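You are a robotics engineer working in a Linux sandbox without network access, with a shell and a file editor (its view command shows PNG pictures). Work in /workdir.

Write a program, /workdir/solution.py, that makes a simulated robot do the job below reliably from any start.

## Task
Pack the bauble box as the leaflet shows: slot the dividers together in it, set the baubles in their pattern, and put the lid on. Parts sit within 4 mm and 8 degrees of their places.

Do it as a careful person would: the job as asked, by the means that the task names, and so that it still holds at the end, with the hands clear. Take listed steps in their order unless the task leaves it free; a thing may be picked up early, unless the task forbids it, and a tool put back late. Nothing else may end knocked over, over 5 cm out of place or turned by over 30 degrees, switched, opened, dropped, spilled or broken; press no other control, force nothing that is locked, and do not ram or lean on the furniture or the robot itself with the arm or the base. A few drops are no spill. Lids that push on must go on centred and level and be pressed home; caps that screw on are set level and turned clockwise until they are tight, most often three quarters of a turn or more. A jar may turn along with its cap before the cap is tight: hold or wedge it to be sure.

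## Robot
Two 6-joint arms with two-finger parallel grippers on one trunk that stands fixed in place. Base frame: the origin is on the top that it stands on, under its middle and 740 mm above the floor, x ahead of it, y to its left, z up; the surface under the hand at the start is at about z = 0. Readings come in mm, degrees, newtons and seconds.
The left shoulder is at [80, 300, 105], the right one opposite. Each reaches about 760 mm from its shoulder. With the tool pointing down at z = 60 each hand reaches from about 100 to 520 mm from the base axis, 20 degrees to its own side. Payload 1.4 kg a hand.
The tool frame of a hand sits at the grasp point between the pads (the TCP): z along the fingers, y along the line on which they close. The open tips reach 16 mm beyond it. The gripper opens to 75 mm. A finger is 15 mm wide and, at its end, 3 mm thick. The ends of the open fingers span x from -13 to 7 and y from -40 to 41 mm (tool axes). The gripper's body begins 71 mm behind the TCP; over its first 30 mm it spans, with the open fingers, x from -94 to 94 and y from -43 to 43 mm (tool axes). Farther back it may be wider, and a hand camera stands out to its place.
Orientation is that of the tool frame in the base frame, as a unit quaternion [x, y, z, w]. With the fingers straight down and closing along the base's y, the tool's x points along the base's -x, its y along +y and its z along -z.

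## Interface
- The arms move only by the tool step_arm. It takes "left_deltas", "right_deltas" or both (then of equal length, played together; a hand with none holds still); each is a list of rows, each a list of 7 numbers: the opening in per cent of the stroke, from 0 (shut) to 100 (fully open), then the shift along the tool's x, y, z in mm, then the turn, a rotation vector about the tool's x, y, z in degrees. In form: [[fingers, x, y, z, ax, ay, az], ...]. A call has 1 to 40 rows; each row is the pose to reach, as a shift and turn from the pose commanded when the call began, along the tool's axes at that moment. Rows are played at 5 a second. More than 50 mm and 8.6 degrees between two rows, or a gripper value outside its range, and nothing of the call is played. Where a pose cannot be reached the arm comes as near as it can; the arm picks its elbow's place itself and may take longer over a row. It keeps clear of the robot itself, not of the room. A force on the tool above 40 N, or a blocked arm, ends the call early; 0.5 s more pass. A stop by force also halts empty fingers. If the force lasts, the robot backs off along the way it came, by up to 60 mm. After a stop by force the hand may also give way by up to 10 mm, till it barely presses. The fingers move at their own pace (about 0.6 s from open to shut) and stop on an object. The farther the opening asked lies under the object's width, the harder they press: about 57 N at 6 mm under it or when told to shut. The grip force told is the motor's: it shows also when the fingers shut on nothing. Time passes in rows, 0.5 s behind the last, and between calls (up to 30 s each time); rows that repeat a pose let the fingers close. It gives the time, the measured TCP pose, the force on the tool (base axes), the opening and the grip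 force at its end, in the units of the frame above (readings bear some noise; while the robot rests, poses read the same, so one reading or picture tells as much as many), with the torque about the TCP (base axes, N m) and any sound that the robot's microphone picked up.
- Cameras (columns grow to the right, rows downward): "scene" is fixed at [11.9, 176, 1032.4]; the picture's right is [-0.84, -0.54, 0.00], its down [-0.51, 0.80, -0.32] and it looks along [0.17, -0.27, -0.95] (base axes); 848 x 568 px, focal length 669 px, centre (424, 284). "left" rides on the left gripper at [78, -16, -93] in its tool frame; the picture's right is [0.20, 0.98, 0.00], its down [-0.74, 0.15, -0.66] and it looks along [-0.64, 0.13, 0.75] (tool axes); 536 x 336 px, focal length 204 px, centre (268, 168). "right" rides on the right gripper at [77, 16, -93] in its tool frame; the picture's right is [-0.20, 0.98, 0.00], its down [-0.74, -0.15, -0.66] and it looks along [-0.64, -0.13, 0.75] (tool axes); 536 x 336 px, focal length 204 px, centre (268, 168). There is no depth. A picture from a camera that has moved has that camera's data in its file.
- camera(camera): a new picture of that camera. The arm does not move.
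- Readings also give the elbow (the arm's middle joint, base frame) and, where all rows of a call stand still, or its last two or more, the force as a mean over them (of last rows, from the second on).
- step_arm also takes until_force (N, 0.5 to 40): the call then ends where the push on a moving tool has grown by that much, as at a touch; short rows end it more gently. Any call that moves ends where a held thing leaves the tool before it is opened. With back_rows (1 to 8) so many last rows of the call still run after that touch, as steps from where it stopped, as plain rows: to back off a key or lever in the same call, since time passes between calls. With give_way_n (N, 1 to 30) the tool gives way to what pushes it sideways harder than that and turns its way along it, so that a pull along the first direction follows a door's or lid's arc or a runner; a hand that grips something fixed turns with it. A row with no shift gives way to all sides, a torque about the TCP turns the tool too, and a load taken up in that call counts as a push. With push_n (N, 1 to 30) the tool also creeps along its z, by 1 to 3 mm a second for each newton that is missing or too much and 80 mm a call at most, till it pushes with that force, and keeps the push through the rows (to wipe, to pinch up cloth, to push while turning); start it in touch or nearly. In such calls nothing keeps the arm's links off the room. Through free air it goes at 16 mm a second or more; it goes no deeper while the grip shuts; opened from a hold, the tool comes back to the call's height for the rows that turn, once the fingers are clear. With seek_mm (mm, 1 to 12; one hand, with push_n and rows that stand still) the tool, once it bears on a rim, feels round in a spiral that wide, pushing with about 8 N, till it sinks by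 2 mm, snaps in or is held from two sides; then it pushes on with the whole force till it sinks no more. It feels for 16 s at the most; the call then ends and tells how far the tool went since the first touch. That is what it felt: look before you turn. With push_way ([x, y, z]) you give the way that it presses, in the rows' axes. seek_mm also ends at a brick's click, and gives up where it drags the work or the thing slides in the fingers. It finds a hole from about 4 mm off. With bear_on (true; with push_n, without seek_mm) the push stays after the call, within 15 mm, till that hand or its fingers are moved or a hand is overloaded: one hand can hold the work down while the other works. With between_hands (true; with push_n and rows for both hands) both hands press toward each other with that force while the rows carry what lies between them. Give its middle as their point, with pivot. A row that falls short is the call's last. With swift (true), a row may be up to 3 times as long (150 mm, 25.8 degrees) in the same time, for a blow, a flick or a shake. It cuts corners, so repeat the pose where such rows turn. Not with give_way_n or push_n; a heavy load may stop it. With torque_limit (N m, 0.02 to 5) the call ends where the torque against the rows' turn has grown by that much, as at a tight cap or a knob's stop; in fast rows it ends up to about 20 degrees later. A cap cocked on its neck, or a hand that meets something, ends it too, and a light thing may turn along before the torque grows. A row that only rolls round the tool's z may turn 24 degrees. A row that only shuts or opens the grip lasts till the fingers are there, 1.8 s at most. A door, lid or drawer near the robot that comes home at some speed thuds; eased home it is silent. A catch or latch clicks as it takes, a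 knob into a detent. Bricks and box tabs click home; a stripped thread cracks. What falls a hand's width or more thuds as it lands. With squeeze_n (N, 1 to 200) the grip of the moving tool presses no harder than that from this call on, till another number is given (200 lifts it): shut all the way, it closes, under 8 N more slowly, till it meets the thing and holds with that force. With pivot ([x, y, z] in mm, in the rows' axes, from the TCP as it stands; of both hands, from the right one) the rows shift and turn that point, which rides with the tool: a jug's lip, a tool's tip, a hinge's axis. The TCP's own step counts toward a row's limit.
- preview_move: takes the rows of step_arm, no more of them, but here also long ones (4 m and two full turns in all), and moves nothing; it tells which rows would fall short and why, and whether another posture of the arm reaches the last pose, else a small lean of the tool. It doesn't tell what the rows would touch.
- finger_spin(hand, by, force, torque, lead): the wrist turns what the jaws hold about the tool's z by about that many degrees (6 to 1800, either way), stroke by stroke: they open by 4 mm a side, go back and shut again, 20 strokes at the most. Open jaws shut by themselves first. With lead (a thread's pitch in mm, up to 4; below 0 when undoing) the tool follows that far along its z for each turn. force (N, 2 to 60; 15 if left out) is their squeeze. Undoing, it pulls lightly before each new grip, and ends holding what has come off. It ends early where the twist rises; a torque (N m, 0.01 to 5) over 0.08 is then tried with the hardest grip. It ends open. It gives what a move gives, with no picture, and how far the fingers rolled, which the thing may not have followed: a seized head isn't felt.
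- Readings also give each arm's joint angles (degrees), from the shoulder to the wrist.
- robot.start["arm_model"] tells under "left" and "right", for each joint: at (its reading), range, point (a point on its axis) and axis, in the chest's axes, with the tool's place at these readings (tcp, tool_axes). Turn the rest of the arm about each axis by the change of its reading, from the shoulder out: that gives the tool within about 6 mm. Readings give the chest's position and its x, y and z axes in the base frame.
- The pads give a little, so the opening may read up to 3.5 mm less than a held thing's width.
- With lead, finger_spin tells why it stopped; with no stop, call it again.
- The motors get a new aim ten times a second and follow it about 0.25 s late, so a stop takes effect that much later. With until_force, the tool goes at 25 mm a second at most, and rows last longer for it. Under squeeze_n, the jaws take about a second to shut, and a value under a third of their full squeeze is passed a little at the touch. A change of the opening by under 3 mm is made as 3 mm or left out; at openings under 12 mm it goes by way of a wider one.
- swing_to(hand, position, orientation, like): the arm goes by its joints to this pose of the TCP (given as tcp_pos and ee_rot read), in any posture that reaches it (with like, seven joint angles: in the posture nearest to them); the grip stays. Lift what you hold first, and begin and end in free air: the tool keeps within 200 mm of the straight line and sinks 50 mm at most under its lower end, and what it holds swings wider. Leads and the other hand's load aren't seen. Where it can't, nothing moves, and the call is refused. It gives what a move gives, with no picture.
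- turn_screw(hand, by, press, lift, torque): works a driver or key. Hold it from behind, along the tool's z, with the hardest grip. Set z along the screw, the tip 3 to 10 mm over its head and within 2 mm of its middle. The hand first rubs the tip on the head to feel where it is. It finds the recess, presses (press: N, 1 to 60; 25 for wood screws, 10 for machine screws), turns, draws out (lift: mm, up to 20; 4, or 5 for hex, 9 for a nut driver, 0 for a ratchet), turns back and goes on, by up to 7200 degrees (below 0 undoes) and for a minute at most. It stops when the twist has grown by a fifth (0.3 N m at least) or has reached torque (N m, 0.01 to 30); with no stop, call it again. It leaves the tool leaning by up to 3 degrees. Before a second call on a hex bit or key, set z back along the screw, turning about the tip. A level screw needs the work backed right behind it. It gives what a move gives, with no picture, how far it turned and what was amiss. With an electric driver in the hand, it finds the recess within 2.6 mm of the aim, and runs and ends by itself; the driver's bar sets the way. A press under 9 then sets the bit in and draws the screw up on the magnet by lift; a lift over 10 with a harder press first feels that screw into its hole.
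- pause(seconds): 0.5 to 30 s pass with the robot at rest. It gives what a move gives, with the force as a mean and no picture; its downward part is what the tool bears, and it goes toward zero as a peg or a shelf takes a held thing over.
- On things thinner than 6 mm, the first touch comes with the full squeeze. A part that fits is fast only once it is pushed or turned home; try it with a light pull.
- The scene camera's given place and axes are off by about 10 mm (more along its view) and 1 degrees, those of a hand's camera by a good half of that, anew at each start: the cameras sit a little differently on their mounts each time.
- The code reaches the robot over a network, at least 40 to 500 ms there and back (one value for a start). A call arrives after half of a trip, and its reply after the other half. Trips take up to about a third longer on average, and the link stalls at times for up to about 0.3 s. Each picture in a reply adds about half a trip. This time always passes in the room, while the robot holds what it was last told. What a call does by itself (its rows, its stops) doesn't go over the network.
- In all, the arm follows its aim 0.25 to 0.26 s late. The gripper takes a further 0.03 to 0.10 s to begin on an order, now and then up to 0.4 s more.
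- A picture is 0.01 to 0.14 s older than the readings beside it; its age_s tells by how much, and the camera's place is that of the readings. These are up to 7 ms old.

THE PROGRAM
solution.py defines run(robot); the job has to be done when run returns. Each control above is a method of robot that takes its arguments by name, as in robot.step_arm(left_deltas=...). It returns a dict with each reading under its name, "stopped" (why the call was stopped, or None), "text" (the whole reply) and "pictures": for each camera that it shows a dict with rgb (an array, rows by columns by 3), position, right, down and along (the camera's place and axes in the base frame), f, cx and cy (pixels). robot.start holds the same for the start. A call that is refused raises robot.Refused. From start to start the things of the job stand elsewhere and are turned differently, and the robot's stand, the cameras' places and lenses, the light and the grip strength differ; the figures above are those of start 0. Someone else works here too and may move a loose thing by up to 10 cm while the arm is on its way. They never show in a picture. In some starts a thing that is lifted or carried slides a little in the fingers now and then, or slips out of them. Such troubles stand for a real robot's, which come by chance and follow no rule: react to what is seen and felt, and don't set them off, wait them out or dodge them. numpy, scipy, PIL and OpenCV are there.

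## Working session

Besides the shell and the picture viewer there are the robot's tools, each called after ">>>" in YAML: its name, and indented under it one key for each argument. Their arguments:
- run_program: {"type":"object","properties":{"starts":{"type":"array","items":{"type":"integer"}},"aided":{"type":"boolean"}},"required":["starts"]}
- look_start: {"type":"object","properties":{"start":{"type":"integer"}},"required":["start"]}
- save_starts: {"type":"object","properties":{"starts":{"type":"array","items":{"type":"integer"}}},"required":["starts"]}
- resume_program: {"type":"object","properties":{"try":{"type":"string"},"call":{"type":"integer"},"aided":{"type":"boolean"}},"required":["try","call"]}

Start 0 reads:
t: 0.0
left_tcp_pos: [395.9, 295.0, 114.7]
left_ee_rot: [-0.001, 1.0, -0.004, -0.01]
left_force: [-0.4, 0.5, -0.1]
left_torque: [-0.02, 0.0, 0.0]
left_opening: 75.0
left_grasp_force: 0.1
left_joint angles: [0.5, 25.3, 0.0, 76.1, 79.8, 89.5, 0.6]
left_elbow: [193.0, 298.9, 344.0]
right_tcp_pos: [396.5, -295.2, 121.1]
right_ee_rot: [0.001, 1.0, 0.004, -0.015]
right_force: [0.3, 0.8, -0.6]
right_torque: [-0.04, -0.03, -0.01]
right_opening: 75.0
right_grasp_force: 0.2
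right_joint angles: [0.5, 26.0, 0.0, 73.7, 82.0, 89.5, 0.6]
right_elbow: [196.0, -299.1, 341.9]
chest position: [0.0, 0.2, 104.9]
chest axes: [[1.0, 0.0, 0.0], [0.0, 1.0, 0.0], [0.0, 0.0, 1.0]]
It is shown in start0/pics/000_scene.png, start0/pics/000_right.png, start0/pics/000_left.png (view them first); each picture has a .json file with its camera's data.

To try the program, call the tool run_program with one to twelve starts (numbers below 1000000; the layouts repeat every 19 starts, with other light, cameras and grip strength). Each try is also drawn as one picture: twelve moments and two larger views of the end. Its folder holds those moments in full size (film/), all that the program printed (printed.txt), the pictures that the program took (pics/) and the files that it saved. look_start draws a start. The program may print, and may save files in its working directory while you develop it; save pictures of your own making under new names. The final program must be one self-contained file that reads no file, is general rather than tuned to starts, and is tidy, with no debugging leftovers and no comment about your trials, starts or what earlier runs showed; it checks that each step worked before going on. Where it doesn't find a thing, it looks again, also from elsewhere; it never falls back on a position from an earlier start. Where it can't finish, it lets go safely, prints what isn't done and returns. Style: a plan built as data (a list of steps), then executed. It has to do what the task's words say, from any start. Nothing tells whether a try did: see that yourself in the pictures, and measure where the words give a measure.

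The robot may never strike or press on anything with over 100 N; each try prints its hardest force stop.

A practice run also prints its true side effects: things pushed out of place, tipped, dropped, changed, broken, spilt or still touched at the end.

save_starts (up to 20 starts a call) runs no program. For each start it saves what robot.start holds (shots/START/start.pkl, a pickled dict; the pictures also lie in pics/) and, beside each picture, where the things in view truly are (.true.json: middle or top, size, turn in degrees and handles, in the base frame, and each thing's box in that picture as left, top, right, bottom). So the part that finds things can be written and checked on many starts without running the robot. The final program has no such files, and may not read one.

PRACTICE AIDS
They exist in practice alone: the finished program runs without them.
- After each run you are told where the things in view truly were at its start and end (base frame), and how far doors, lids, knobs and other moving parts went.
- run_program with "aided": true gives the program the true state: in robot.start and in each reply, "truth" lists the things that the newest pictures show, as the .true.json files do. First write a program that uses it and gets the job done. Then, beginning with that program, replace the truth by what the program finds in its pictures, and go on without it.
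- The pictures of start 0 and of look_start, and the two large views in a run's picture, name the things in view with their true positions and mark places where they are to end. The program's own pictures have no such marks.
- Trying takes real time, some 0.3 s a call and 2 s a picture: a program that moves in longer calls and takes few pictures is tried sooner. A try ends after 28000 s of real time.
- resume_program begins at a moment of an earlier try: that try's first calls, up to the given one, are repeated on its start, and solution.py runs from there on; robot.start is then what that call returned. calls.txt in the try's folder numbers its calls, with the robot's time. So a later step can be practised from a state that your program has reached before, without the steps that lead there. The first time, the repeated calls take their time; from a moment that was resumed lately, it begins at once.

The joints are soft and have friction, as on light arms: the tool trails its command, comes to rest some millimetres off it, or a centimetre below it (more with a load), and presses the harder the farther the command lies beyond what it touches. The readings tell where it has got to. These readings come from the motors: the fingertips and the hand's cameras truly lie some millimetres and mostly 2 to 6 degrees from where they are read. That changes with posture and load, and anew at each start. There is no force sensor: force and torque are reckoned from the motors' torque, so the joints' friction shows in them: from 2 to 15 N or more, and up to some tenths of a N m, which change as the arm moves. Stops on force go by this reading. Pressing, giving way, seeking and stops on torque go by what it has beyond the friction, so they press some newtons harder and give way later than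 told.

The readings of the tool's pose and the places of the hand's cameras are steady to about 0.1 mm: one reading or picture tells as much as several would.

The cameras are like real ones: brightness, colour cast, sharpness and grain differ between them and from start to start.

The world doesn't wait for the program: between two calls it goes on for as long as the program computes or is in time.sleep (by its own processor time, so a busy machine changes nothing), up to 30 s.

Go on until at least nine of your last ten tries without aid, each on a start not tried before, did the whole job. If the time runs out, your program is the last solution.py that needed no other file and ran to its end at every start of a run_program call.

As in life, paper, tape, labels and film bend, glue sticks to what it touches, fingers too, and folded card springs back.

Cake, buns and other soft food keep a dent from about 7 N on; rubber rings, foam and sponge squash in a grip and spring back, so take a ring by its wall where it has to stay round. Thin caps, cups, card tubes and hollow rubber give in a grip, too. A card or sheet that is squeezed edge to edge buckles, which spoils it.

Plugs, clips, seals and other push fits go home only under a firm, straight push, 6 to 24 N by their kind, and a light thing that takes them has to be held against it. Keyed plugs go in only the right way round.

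```bash
cd /workdir; ls -laR . | head -60; nproc; free -g; python3 -c "import cv2, numpy, scipy; print(cv2.__version__, numpy.__version__, scipy.__version__)"; python3 --version
```

```text
.:
total 16
drwxr-xr-x  4 agent agent 4096 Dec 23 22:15 .
drwxr-xr-x 22 root  root  4096 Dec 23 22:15 ..
drwxr-xr-x  2 agent agent 4096 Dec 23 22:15 pics
drwxr-xr-x  3 agent agent 4096 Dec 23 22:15 start0

./pics:
total 8
drwxr-xr-x 2 agent agent 4096 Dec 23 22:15 .
drwxr-xr-x 4 agent agent 4096 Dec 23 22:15 ..

./start0:
total 12
drwxr-xr-x 3 agent agent 4096 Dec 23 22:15 .
drwxr-xr-x 4 agent agent 4096 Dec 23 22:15 ..
drwxr-xr-x 2 agent agent 4096 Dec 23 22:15 pics

./start0/pics:
total 1360
drwxr-xr-x 2 agent agent   4096 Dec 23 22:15 .
drwxr-xr-x 3 agent agent   4096 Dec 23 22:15 ..
-rw-r--r-- 1 agent agent    194 Jan  1  1970 000_left.json
-rw-r--r-- 1 agent agent 278529 Jan  1  1970 000_left.png
-rw-r--r-- 1 agent agent    196 Jan  1  1970 000_right.json
-rw-r--r-- 1 agent agent 259850 Jan  1  1970 000_right.png
-rw-r--r-- 1 agent agent    195 Jan  1  1970 000_scene.json
-rw-r--r-- 1 agent agent 827255 Jan  1  1970 000_scene.png
2
               total        used        free      shared  buff/cache   available
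Mem:               3           0           3           0           0           3
Swap:              0           0           0
4.12.0 2.3.5 1.16.1
Python 3.13.15
```

View /workdir/start0/pics/000_scene.png

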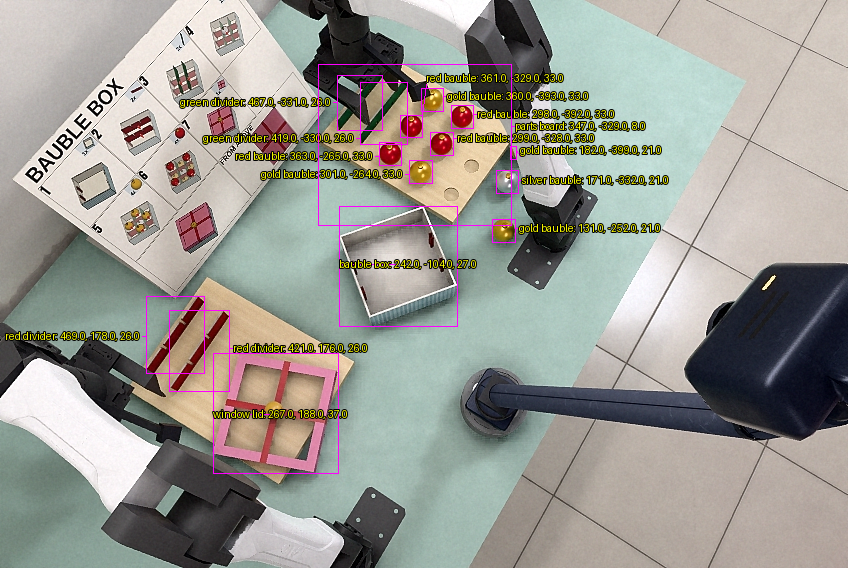

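View /workdir/start0/pics/000_right.png

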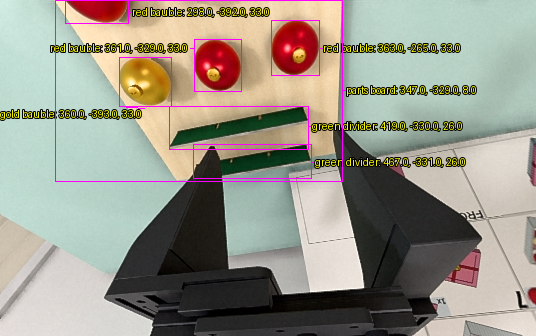

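View /workdir/start0/pics/000_left.png

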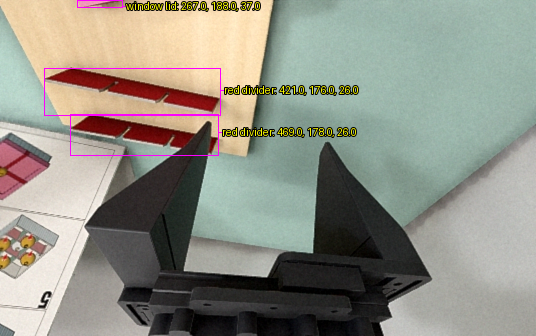

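>>> save_starts:
  starts: [0,1,2,3,4,5,6,7,8,9,10,11,12,13,14,15,16,17,18]

```text
shots/0: start.pkl, pics/000_scene.true.json, pics/000_right.true.json, pics/000_left.true.json
shots/1: start.pkl, pics/000_scene.true.json, pics/000_right.true.json, pics/000_left.true.json
shots/2: start.pkl, pics/000_scene.true.json, pics/000_right.true.json, pics/000_left.true.json
shots/3: start.pkl, pics/000_scene.true.json, pics/000_right.true.json, pics/000_left.true.json
shots/4: start.pkl, pics/000_scene.true.json, pics/000_right.true.json, pics/000_left.true.json
shots/5: start.pkl, pics/000_scene.true.json, pics/000_right.true.json, pics/000_left.true.json
shots/6: start.pkl, pics/000_scene.true.json, pics/000_right.true.json, pics/000_left.true.json
shots/7: start.pkl, pics/000_scene.true.json, pics/000_right.true.json, pics/000_left.true.json
shots/8: start.pkl, pics/000_scene.true.json, pics/000_right.true.json, pics/000_left.true.json
shots/9: start.pkl, pics/000_scene.true.json, pics/000_right.true.json, pics/000_left.true.json
shots/10: start.pkl, pics/000_scene.true.json, pics/000_right.true.json, pics/000_left.true.json
shots/11: start.pkl, pics/000_scene.true.json, pics/000_right.true.json, pics/000_left.true.json
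shots/12: start.pkl, pics/000_scene.true.json, pics/000_right.true.json, pics/000_left.true.json
shots/13: start.pkl, pics/000_scene.true.json, pics/000_right.true.json, pics/000_left.true.json
shots/14: start.pkl, pics/000_scene.true.json, pics/000_right.true.json, pics/000_left.true.json
shots/15: start.pkl, pics/000_scene.true.json, pics/000_right.true.json, pics/000_left.true.json
shots/16: start.pkl, pics/000_scene.true.json, pics/000_right.true.json, pics/000_left.true.json
shots/17: start.pkl, pics/000_scene.true.json, pics/000_right.true.json, pics/000_left.true.json
shots/18: start.pkl, pics/000_scene.true.json, pics/000_right.true.json, pics/000_left.true.json
```

```bash
cd /workdir; cat start0/pics/*.json; ls -R shots | head -40
```

```text
{"position": [320.7, 279.6, 210.3], "right": [-0.204, 0.9789, -0.0051], "down": [0.7512, 0.1599, 0.6404], "along": [0.6278, 0.1269, -0.768], "f": 204.5, "cx": 268.0, "cy": 168.0, "age_s": 0.028}{"position": [321.7, -280.2, 216.4], "right": [0.2057, 0.9787, 0.0019], "down": [0.7564, -0.1602, 0.6341], "along": [0.6209, -0.129, -0.7732], "f": 204.5, "cx": 268.0, "cy": 168.0, "age_s": 0.041}{"position": [11.9, 176.0, 1032.4], "right": [-0.8446, -0.5354, 0.0], "down": [-0.5078, 0.801, -0.3172], "along": [0.1698, -0.2679, -0.9484], "f": 669.4, "cx": 424.0, "cy": 284.0, "age_s": 0.018}shots:
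0
1
10
11
12
13
14
15
16
17
18
2
3
4
5
6
7
8
9

shots/0:
pics
start.pkl

shots/0/pics:
000_left.json
000_left.png
000_left.true.json
000_right.json
000_right.png
000_right.true.json
000_scene.json
000_scene.png
000_scene.true.json

shots/1:
pics
start.pkl
```

```bash
cd /workdir; cat shots/0/pics/000_scene.true.json; echo; python3 -c "
import pickle
d=pickle.load(open('shots/0/start.pkl','rb'))
for k,v in d.items():
    if k=='pictures':
        for c,p in v.items(): print(c,{a:(b if a!='rgb' else b.shape) for a,b in p.items()})
    else: print(k,repr(v))
"
```

```text
{"time_s": 0.0, "things": [{"name": "bauble box", "centre": [242.0, -104.0, 27.0], "size": [144.0, 144.0, 54.0], "yaw": 54.0, "tilt": 0, "foot_top_z": [0.0, 54.0], "box": [339, 206, 457, 326]}, {"name": "red divider", "centre": [421.0, 176.0, 26.0], "size": [137.0, 3.0, 40.0], "yaw": -87.0, "tilt": 0, "foot_top_z": [6.0, 46.0], "box": [169, 310, 229, 391]}, {"name": "red divider", "centre": [469.0, 178.0, 26.0], "size": [137.0, 3.0, 40.0], "yaw": -87.0, "tilt": 0, "foot_top_z": [6.0, 46.0], "box": [146, 296, 204, 373]}, {"name": "green divider", "centre": [419.0, -330.0, 26.0], "size": [137.0, 3.0, 40.0], "yaw": -91.0, "tilt": 0, "foot_top_z": [6.0, 46.0], "box": [360, 82, 407, 144]}, {"name": "green divider", "centre": [467.0, -331.0, 26.0], "size": [137.0, 3.0, 40.0], "yaw": -91.0, "tilt": 0, "foot_top_z": [6.0, 46.0], "box": [337, 75, 382, 130]}, {"name": "silver bauble", "centre": [171.0, -332.0, 21.0], "size": [36.0, 36.0, 42.0], "yaw": 88.0, "tilt": 0, "foot_top_z": [0.0, 42.0], "box": [496, 170, 518, 193]}, {"name": "gold bauble", "centre": [131.0, -252.0, 21.0], "size": [36.0, 36.0, 42.0], "yaw": -92.0, "tilt": 0, "foot_top_z": [0.0, 42.0], "box": [492, 219, 515, 242]}, {"name": "gold bauble", "centre":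 [182.0, -399.0, 21.0], "size": [36.0, 36.0, 42.0], "yaw": -113.0, "tilt": 0, "foot_top_z": [0.0, 42.0], "box": [510, 146, 516, 159]}, {"name": "gold bauble", "centre": [360.0, -393.0, 33.0], "size": [36.0, 36.0, 42.0], "yaw": -91.0, "tilt": 0, "foot_top_z": [12.0, 54.0], "box": [421, 88, 443, 111]}, {"name": "gold bauble", "centre": [301.0, -264.0, 33.0], "size": [36.0, 36.0, 42.0], "yaw": -91.0, "tilt": 0, "foot_top_z": [12.0, 54.0], "box": [409, 160, 432, 183]}, {"name": "red bauble", "centre": [299.0, -328.0, 33.0], "size": [36.0, 36.0, 42.0], "yaw": -91.0, "tilt": 0, "foot_top_z": [12.0, 54.0], "box": [430, 132, 453, 155]}, {"name": "red bauble", "centre": [363.0, -265.0, 33.0], "size": [36.0, 36.0, 42.0], "yaw": -91.0, "tilt": 0, "foot_top_z": [12.0, 54.0], "box": [379, 142, 401, 165]}, {"name": "red bauble", "centre": [298.0, -392.0, 33.0], "size": [36.0, 36.0, 42.0], "yaw": -91.0, "tilt": 0, "foot_top_z": [12.0, 54.0], "box": [451, 105, 473, 128]}, {"name": "red bauble", "centre": [361.0, -329.0, 33.0], "size": [36.0, 36.0, 42.0], "yaw": -91.0, "tilt": 0, "foot_top_z": [12.0, 54.0], "box": [400, 115, 422, 137]}, {"name": "window lid", "centre": [267.0, 188.0, 37.0], "size": [151.0, 151.0, 42.0], "yaw": -67.0, "tilt": 0, "foot_top_z": [16.0, 58.0], "box": [213, 353, 338, 473]}, {"name": "parts board", "centre": [347.0, -329.0, 8.0], "size": [210.0, 280.0, 16.0], "yaw": -91.0, "tilt": 0, "foot_top_z": [0.0, 16.0], "box": [318, 64, 511, 225]}]}
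stopped None
text 't: 0.0\nleft_tcp_pos: [395.9, 295.0, 114.7]\nleft_ee_rot: [-0.001, 1.0, -0.004, -0.01]\nleft_force: [-0.4, 0.5, -0.1]\nleft_torque: [-0.02, 0.0, 0.0]\nleft_opening: 75.0\nleft_grasp_force: 0.1\nleft_joint angles: [0.5, 25.3, 0.0, 76.1, 79.8, 89.5, 0.6]\nleft_elbow: [193.0, 298.9, 344.0]\nright_tcp_pos: [396.5, -295.2, 121.1]\nright_ee_rot: [0.001, 1.0, 0.004, -0.015]\nright_force: [0.3, 0.8, -0.6]\nright_torque: [-0.04, -0.03, -0.01]\nright_opening: 75.0\nright_grasp_force: 0.2\nright_joint angles: [0.5, 26.0, 0.0, 73.7, 82.0, 89.5, 0.6]\nright_elbow: [196.0, -299.1, 341.9]\nchest position: [0.0, 0.2, 104.9]\nchest axes: [[1.0, 0.0, 0.0], [0.0, 1.0, 0.0], [0.0, 0.0, 1.0]]'
t 0.0
left_tcp_pos [395.9, 295.0, 114.7]
left_ee_rot [-0.001, 1.0, -0.004, -0.01]
left_force [-0.4, 0.5, -0.1]
left_torque [-0.02, 0.0, 0.0]
left_opening 75.0
left_grasp_force 0.1
left_joint angles [0.5, 25.3, 0.0, 76.1, 79.8, 89.5, 0.6]
left_elbow [193.0, 298.9, 344.0]
right_tcp_pos [396.5, -295.2, 121.1]
right_ee_rot [0.001, 1.0, 0.004, -0.015]
right_force [0.3, 0.8, -0.6]
right_torque [-0.04, -0.03, -0.01]
right_opening 75.0
right_grasp_force 0.2
right_joint angles [0.5, 26.0, 0.0, 73.7, 82.0, 89.5, 0.6]
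right_elbow [196.0, -299.1, 341.9]
chest position [0.0, 0.2, 104.9]
chest axes [[1.0, 0.0, 0.0], [0.0, 1.0, 0.0], [0.0, 0.0, 1.0]]
scene {'position': array([  11.9,  176. , 1032.4]), 'right': array([-0.8446, -0.5354,  0.    ]), 'down': array([-0.5078,  0.801 , -0.3172]), 'along': array([ 0.1698, -0.2679, -0.9484]), 'f': 669.4, 'cx': 424.0, 'cy': 284.0, 'age_s': 0.018, 'rgb': (568, 848, 3)}
right {'position': array([ 321.7, -280.2,  216.4]), 'right': array([0.2057, 0.9787, 0.0019]), 'down': array([ 0.7564, -0.1602,  0.6341]), 'along': array([ 0.6209, -0.129 , -0.7732]), 'f': 204.5, 'cx': 268.0, 'cy': 168.0, 'age_s': 0.041, 'rgb': (336, 536, 3)}
left {'position': array([320.7, 279.6, 210.3]), 'right': array([-0.204 ,  0.9789, -0.0051]), 'down': array([0.7512, 0.1599, 0.6404]), 'along': array([ 0.6278,  0.1269, -0.768 ]), 'f': 204.5, 'cx': 268.0, 'cy': 168.0, 'age_s': 0.028, 'rgb': (336, 536, 3)}
arm_model {'left': {'at': [0.52, 25.29, 0.0, 76.15, 79.76, 89.49, 0.64], 'range': [[-148.0, 173.0], [-88.0, 118.0], [0.0, 0.0], [2.0, 175.0], [-88.0, 88.0], [2.0, 178.0], [-118.0, 118.0]], 'point': [[60.0, 300.0, -40.9], [80.0, 299.8, 0.0], [80.0, 299.8, 0.0], [192.8, 298.8, 238.7], [444.8, 296.5, 248.9], [482.8, 296.1, 174.1], [442.5, 296.2, 139.6]], 'axis': [[0.0, 0.0, -1.0], [0.0091, 1.0, 0.0], [0.0, 0.0, 0.0], [0.0091, 1.0, 0.0], [0.0091, 1.0, 0.0], [0.9997, -0.0091, -0.021], [0.021, 0.0086, 0.9997]], 'slides': [False, False, False, False, False, False, False], 'tcp': [395.8, 295.0, 9.6], 'tool_axes': [[-0.9998, -0.0021, 0.0211], [-0.0023, 1.0, -0.0086], [-0.021, -0.0086, -0.9997]]}, 'right': {'at': [0.48, 26.04, 0.0, 73.66, 81.99, 89.49, 0.57], 'range': [[-148.0, 173.0], [-88.0, 118.0], [0.0, 0.0], [2.0, 175.0], [-88.0, 88.0], [2.0, 178.0], [-118.0, 118.0]], 'point': [[60.0, -300.0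, -40.9], [80.0, -299.8, 0.0], [80.0, -299.8, 0.0], [195.9, -298.8, 237.2], [447.5, -296.7, 255.1], [484.8, -296.4, 180.0], [444.3, -296.5, 145.9]], 'axis': [[0.0, 0.0, 1.0], [-0.0084, 1.0, 0.0], [0.0, 0.0, 0.0], [-0.0084, 1.0, 0.0], [-0.0084, 1.0, 0.0], [-0.9995, -0.0084, 0.0295], [-0.0295, 0.0086, -0.9995]], 'slides': [False, False, False, False, False, False, False], 'tcp': [396.4, -295.3, 16.2], 'tool_axes': [[-0.9996, 0.0014, 0.0296], [0.0017, 1.0, 0.0085], [-0.0295, 0.0086, -0.9995]]}}
```

View /workdir/shots/0/pics/000_scene.png

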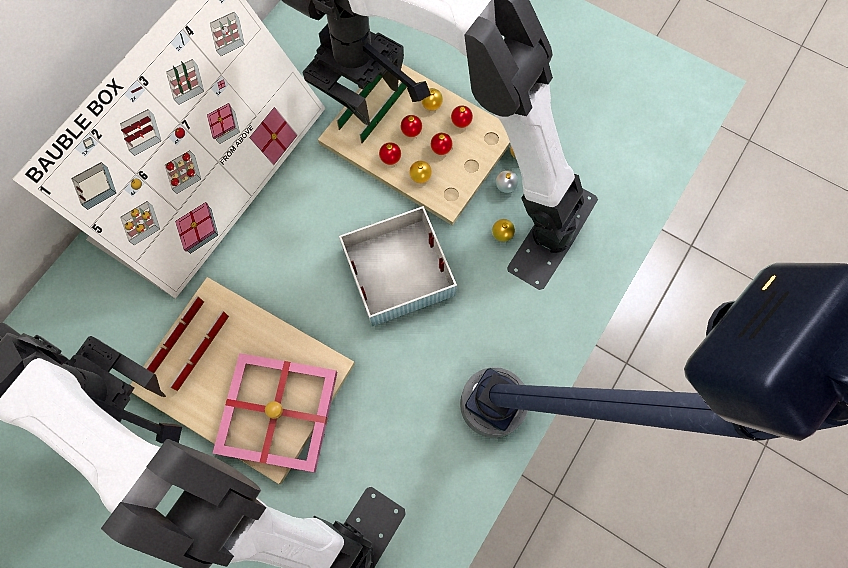

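```bash
cd /workdir; mkdir -p tmp; cat > tmp/ov.py <<'E'
import cv2, numpy as np
im=cv2.imread('shots/0/pics/000_scene.png')
src=np.float32([[13,179],[225,-47],[325,108],[175,297]])
dst=np.float32([[0,0],[1400,0],[1400,1000],[0,1000]])
H=cv2.getPerspectiveTransform(src,dst)
cv2.imwrite('tmp/leaf0.png',cv2.warpPerspective(im,H,(1400,1000),flags=cv2.INTER_CUBIC))
for k in range(5):
    ims=[cv2.imread(f'shots/{i}/pics/000_scene.png') if i<19 else np.zeros_like(im) for i in range(4*k,4*k+4)]
    for j,x in enumerate(ims): cv2.putText(x,str(4*k+j),(10,550),0,1.2,(0,0,255),3)
    cv2.imwrite(f'tmp/ov{k}.png',np.vstack([np.hstack(ims[:2]),np.hstack(ims[2:])]))
E
python3 tmp/ov.py
python3 - <<'E'
import json
for i in range(19):
    d=json.load(open(f'/workdir/shots/{i}/pics/000_scene.true.json'))
    c=json.load(open(f'/workdir/shots/{i}/pics/000_scene.json'))
    print(i,c['position'],c['along'],c['f'])
    print('   ','; '.join(f"{t['name'].replace(' bauble','').replace('divider','D').replace('bauble ','').replace('window ','').replace('parts ','')} {[int(x) for x in t['centre']]}"+(f" {t['yaw']:.0f}" if not t['name'].endswith('bauble') else '') for t in d['things']))
E
```

```text
0 [11.9, 176.0, 1032.4] [0.1698, -0.2679, -0.9484] 669.4
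    box [242, -104, 27] 54; red D [421, 176, 26] -87; red D [469, 178, 26] -87; green D [419, -330, 26] -91; green D [467, -331, 26] -91; silver [171, -332, 21]; gold [131, -252, 21]; gold [182, -399, 21]; gold [360, -393, 33]; gold [301, -264, 33]; red [299, -328, 33]; red [363, -265, 33]; red [298, -392, 33]; red [361, -329, 33]; lid [267, 188, 37] -67; board [347, -329, 8] -91
1 [-168.4, -351.4, 855.9] [0.4221, 0.4458, -0.7894] 723.6
    box [302, 149, 27] -137; red D [402, 393, 26] -90; red D [450, 392, 26] -90; green D [417, -105, 26] -92; green D [465, -107, 26] -92; silver [233, -162, 33]; gold [169, -42, 21]; gold [135, -190, 21]; gold [357, -167, 33]; gold [300, -36, 33]; red [297, -100, 33]; red [362, -39, 33]; red [295, -164, 33]; red [359, -103, 33]; lid [272, 457, 37] -36; board [330, 393, 8] -90
2 [-286.7, 363.1, 1382.0] [0.4074, -0.1163, -0.9058] 780.3
    box [325, 198, 27] -97; red D [415, 497, 26] -91; red D [463, 496, 26] -91; green D [418, -50, 26] -87; green D [466, -47, 26] -87; silver [155, -77, 21]; gold [142, 0, 21]; gold [154, 93, 21]; gold [364, -117, 33]; gold [294, 7, 33]; red [298, -57, 33]; red [433, 104, 17]; red [302, -121, 33]; red [360, -53, 33]; lid [276, 543, 37] 51; box leaflet [613, 208, 133] -89
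3 [-966.2, -1302.6, 1480.3] [0.5601, 0.5794, -0.5921] 780.3
    box [392, 55, 27] -60; red D [395, 301, 26] -92; red D [443, 300, 26] -92; green D [432, -168, 26] -89; green D [480, -167, 26] -89; silver [152, -143, 21]; gold [140, -64, 21]; gold [375, -233, 33]; gold [311, -106, 33]; red [373, -105, 33]; red [313, -234, 33]; red [459, -322, 17]; lid [277, 398, 37] -132; board [323, 303, 8] -92; board [360, -169, 8] -89; box leaflet [615, 70, 133] -90
4 [-180.4, -543.8, 1220.7] [0.3379, 0.4739, -0.8132] 780.3
    box [340, 195, 27] -63; red D [430, 467, 26] -89; red D [478, 467, 26] -89; green D [421, -56, 26] -90; green D [469, -56, 26] -90; silver [144, 10, 21]; gold [167, -87, 21]; gold [167, 71, 21]; gold [363, -121, 33]; gold [301, 7, 33]; red [423, 108, 17]; red [363, 7, 33]; red [301, -121, 33]; red [363, -57, 33]; lid [274, 470, 37] -176; board [358, 466, 8] -89
5 [-46.2, 466.1, 912.3] [0.2793, -0.4864, -0.8279] 649.0
    box [352, 47, 27] 83; red D [416, 294, 26] -91; red D [464, 293, 26] -91; green D [412, -220, 26] -90; green D [460, -220, 26] -90; silver [135, -336, 17]; gold [164, -188, 21]; gold [230, -220, 33]; gold [354, -284, 33]; gold [292, -156, 33]; red [292, -220, 33]; red [354, -156, 33]; red [292, -284, 33]; red [354, -220, 33]; lid [267, 263, 37] 86; board [344, 296, 8] -91
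6 [-85.4, 27.4, 620.8] [0.524, 0.1928, -0.8296] 317.5
    box [308, 183, 27] 79; red D [423, 467, 26] -86; red D [470, 470, 26] -86; green D [412, -20, 26] -90; green D [460, -20, 26] -90; silver [142, -9, 21]; gold [147, -98, 21]; gold [153, 56, 21]; gold [302, -172, 17]; gold [292, 44, 33]; red [292, -20, 33]; red [354, 44, 33]; red [292, -84, 33]; red [354, -20, 33]; lid [309, 369, 37] -83; board [351, 461, 8] -86
7 [-223.2, -485.8, 771.9] [0.5247, 0.5149, -0.6779] 780.3
    box [317, 126, 27] -9; red D [417, 384, 26] -93; red D [465, 381, 26] -93; green D [412, -120, 26] -90; green D [460, -120, 26] -90; silver [166, -232, 21]; gold [137, -165, 21]; gold [169, -57, 21]; gold [354, -184, 33]; gold [292, -56, 33]; red [446, -264, 18]; red [291, -123, 33]; red [292, -184, 33]; red [354, -120, 33]; lid [261, 338, 37] 110; board [345, 388, 8] -93
8 [-97.7, -418.6, 844.8] [0.3457, 0.5383, -0.7686] 776.9
    box [350, 145, 27] -93; red D [407, 364, 26] -93; red D [455, 361, 26] -93; green D [412, -120, 26] -90; green D [460, -120, 26] -90; silver [164, -152, 21]; gold [135, -7, 21]; gold [166, -81, 21]; gold [354, -184, 33]; gold [292, -56, 33]; red [292, -120, 33]; red [354, -56, 33]; red [292, -184, 33]; red [354, -120, 33]; lid [267, 396, 37] -150; board [335, 368, 8] -93
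9 [-267.4, 184.8, 1386.3] [0.3782, -0.0278, -0.9253] 780.3
    box [277, 138, 27] 124; red D [415, 405, 26] -78; red D [462, 415, 26] -78; green D [418, -111, 26] -90; green D [466, -111, 26] -90; silver [132, -198, 21]; gold [158, -131, 21]; gold [137, -58, 21]; gold [406, -264, 17]; gold [297, -48, 33]; red [298, -112, 33]; red [359, -48, 33]; red [298, -176, 33]; red [360, -112, 33]; lid [282, 474, 37] 161; board [345, 391, 8] -78
10 [-78.5, -491.7, 844.5] [0.3701, 0.5374, -0.7578] 772.0
    box [291, 159, 27] 156; red D [363, 397, 26] -84; red D [411, 402, 26] -84; green D [362, -120, 26] -90; green D [410, -120, 26] -90; silver [116, -158, 21]; gold [180, -56, 33]; gold [113, -43, 21]; gold [242, -56, 33]; red [403, -276, 17]; red [354, 29, 18]; red [242, -184, 33]; red [304, -120, 33]; lid [240, 384, 37] -84; board [291, 389, 8] -84; box leaflet [559, 151, 133] -90
11 [-117.9, 536.9, 885.9] [0.3434, -0.4922, -0.7999] 598.7
    box [261, 35, 27] 75; red D [402, 289, 26] -100; red D [449, 280, 26] -100; green D [412, -220, 26] -90; green D [460, -220, 26] -90; silver [142, -327, 21]; gold [230, -156, 33]; gold [156, -201, 21]; gold [354, -284, 33]; gold [292, -156, 33]; red [292, -220, 33]; red [449, -61, 17]; red [292, -284, 33]; red [394, -387, 17]; lid [288, 366, 37] 113; board [331, 301, 8] -100
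12 [-397.2, -500.1, 1199.3] [0.5189, 0.3551, -0.7776] 780.3
    box [272, 119, 27] -51; red D [411, 365, 26] -90; red D [459, 365, 26] -90; green D [412, -120, 26] -90; green D [460, -120, 26] -90; silver [136, -201, 17]; gold [152, -32, 21]; gold [145, -114, 21]; gold [470, -273, 18]; gold [292, -56, 33]; red [292, -120, 33]; red [354, -56, 33]; red [292, -184, 33]; red [354, -120, 33]; lid [274, 456, 37] 8; board [339, 365, 8] -90
13 [53.3, 186.3, 1130.2] [0.2354, -0.0067, -0.9719] 777.8
    box [341, 234, 27] 111; red D [429, 470, 26] -87; red D [477, 473, 26] -87; green D [421, -59, 26] -89; green D [469, -58, 26] -89; silver [172, -94, 21]; gold [162, -29, 21]; gold [239, -61, 33]; gold [363, -123, 33]; gold [300, 4, 33]; red [301, -60, 33]; red [362, 5, 33]; red [301, -124, 33]; red [363, -59, 33]; lid [269, 558, 33] -75; board [357, 466, 8] -87
14 [-596.3, -615.2, 826.4] [0.6627, 0.5347, -0.5244] 780.3
    box [326, 212, 27] 29; red D [426, 465, 26] -92; red D [474, 463, 26] -92; green D [416, -51, 26] -89; green D [464, -51, 26] -89; silver [234, -118, 33]; gold [166, -8, 21]; gold [146, -119, 21]; gold [358, -116, 33]; gold [295, 11, 33]; red [296, -53, 33]; red [357, 12, 33]; red [296, -117, 33]; red [358, -52, 33]; lid [285, 560, 34] 161; board [354, 468, 8] -92
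15 [-752.2, -1246.2, 1528.8] [0.5033, 0.5737, -0.6462] 780.3
    box [369, 133, 27] -171; red D [405, 382, 26] -76; red D [452, 394, 26] -76; green D [422, -117, 26] -92; green D [470, -119, 26] -92; silver [148, -163, 21]; gold [243, -45, 33]; gold [187, -31, 21]; gold [362, -178, 33]; gold [305, -48, 33]; red [302, -112, 33]; red [367, -50, 33]; red [329, -269, 17]; red [399, -274, 17]; lid [265, 344, 37] 33; board [335, 366, 8] -76
16 [-110.6, -490.1, 770.5] [0.357, 0.5966, -0.7188] 758.1
    box [270, 130, 27] 58; red D [374, 398, 26] -92; red D [421, 396, 26] -92; green D [376, -93, 26] -88; green D [424, -92, 26] -88; silver [116, -161, 21]; gold [192, -35, 33]; gold [97, 3, 21]; gold [254, -33, 33]; red [256, -97, 33]; red [316, -31, 33]; red [258, -161, 33]; red [318, -95, 33]; lid [218, 404, 37] -167; board [302, 400, 8] -92; box leaflet [566, 179, 133] -90
17 [-173.6, -276.6, 946.1] [0.3602, 0.3168, -0.8774] 574.0
    box [271, 139, 27] -17; red D [426, 385, 26] -87; red D [473, 387, 26] -87; green D [412, -120, 26] -90; green D [460, -120, 26] -90; silver [173, -160, 21]; gold [146, -232, 21]; gold [153, -26, 21]; gold [468, 34, 17]; gold [292, -56, 33]; red [325, 32, 17]; red [354, -56, 33]; red [379, -276, 17]; red [354, -120, 33]; lid [285, 461, 36] -131; board [354, 381, 8] -87
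18 [-235.4, 462.0, 925.0] [0.4634, -0.3692, -0.8055] 780.3
    box [321, 178, 27] -162; red D [366, 408, 26] -88; red D [414, 410, 26] -88; green D [362, -70, 26] -90; green D [410, -70, 26] -90; silver [180, -134, 33]; gold [124, -29, 21]; gold [97, -102, 21]; gold [304, -134, 33]; gold [239, -68, 33]; red [297, -228, 17]; red [304, -6, 33]; red [242, -134, 33]; red [304, -70, 33]; lid [253, 371, 37] -174; board [294, 406, 8] -88
```

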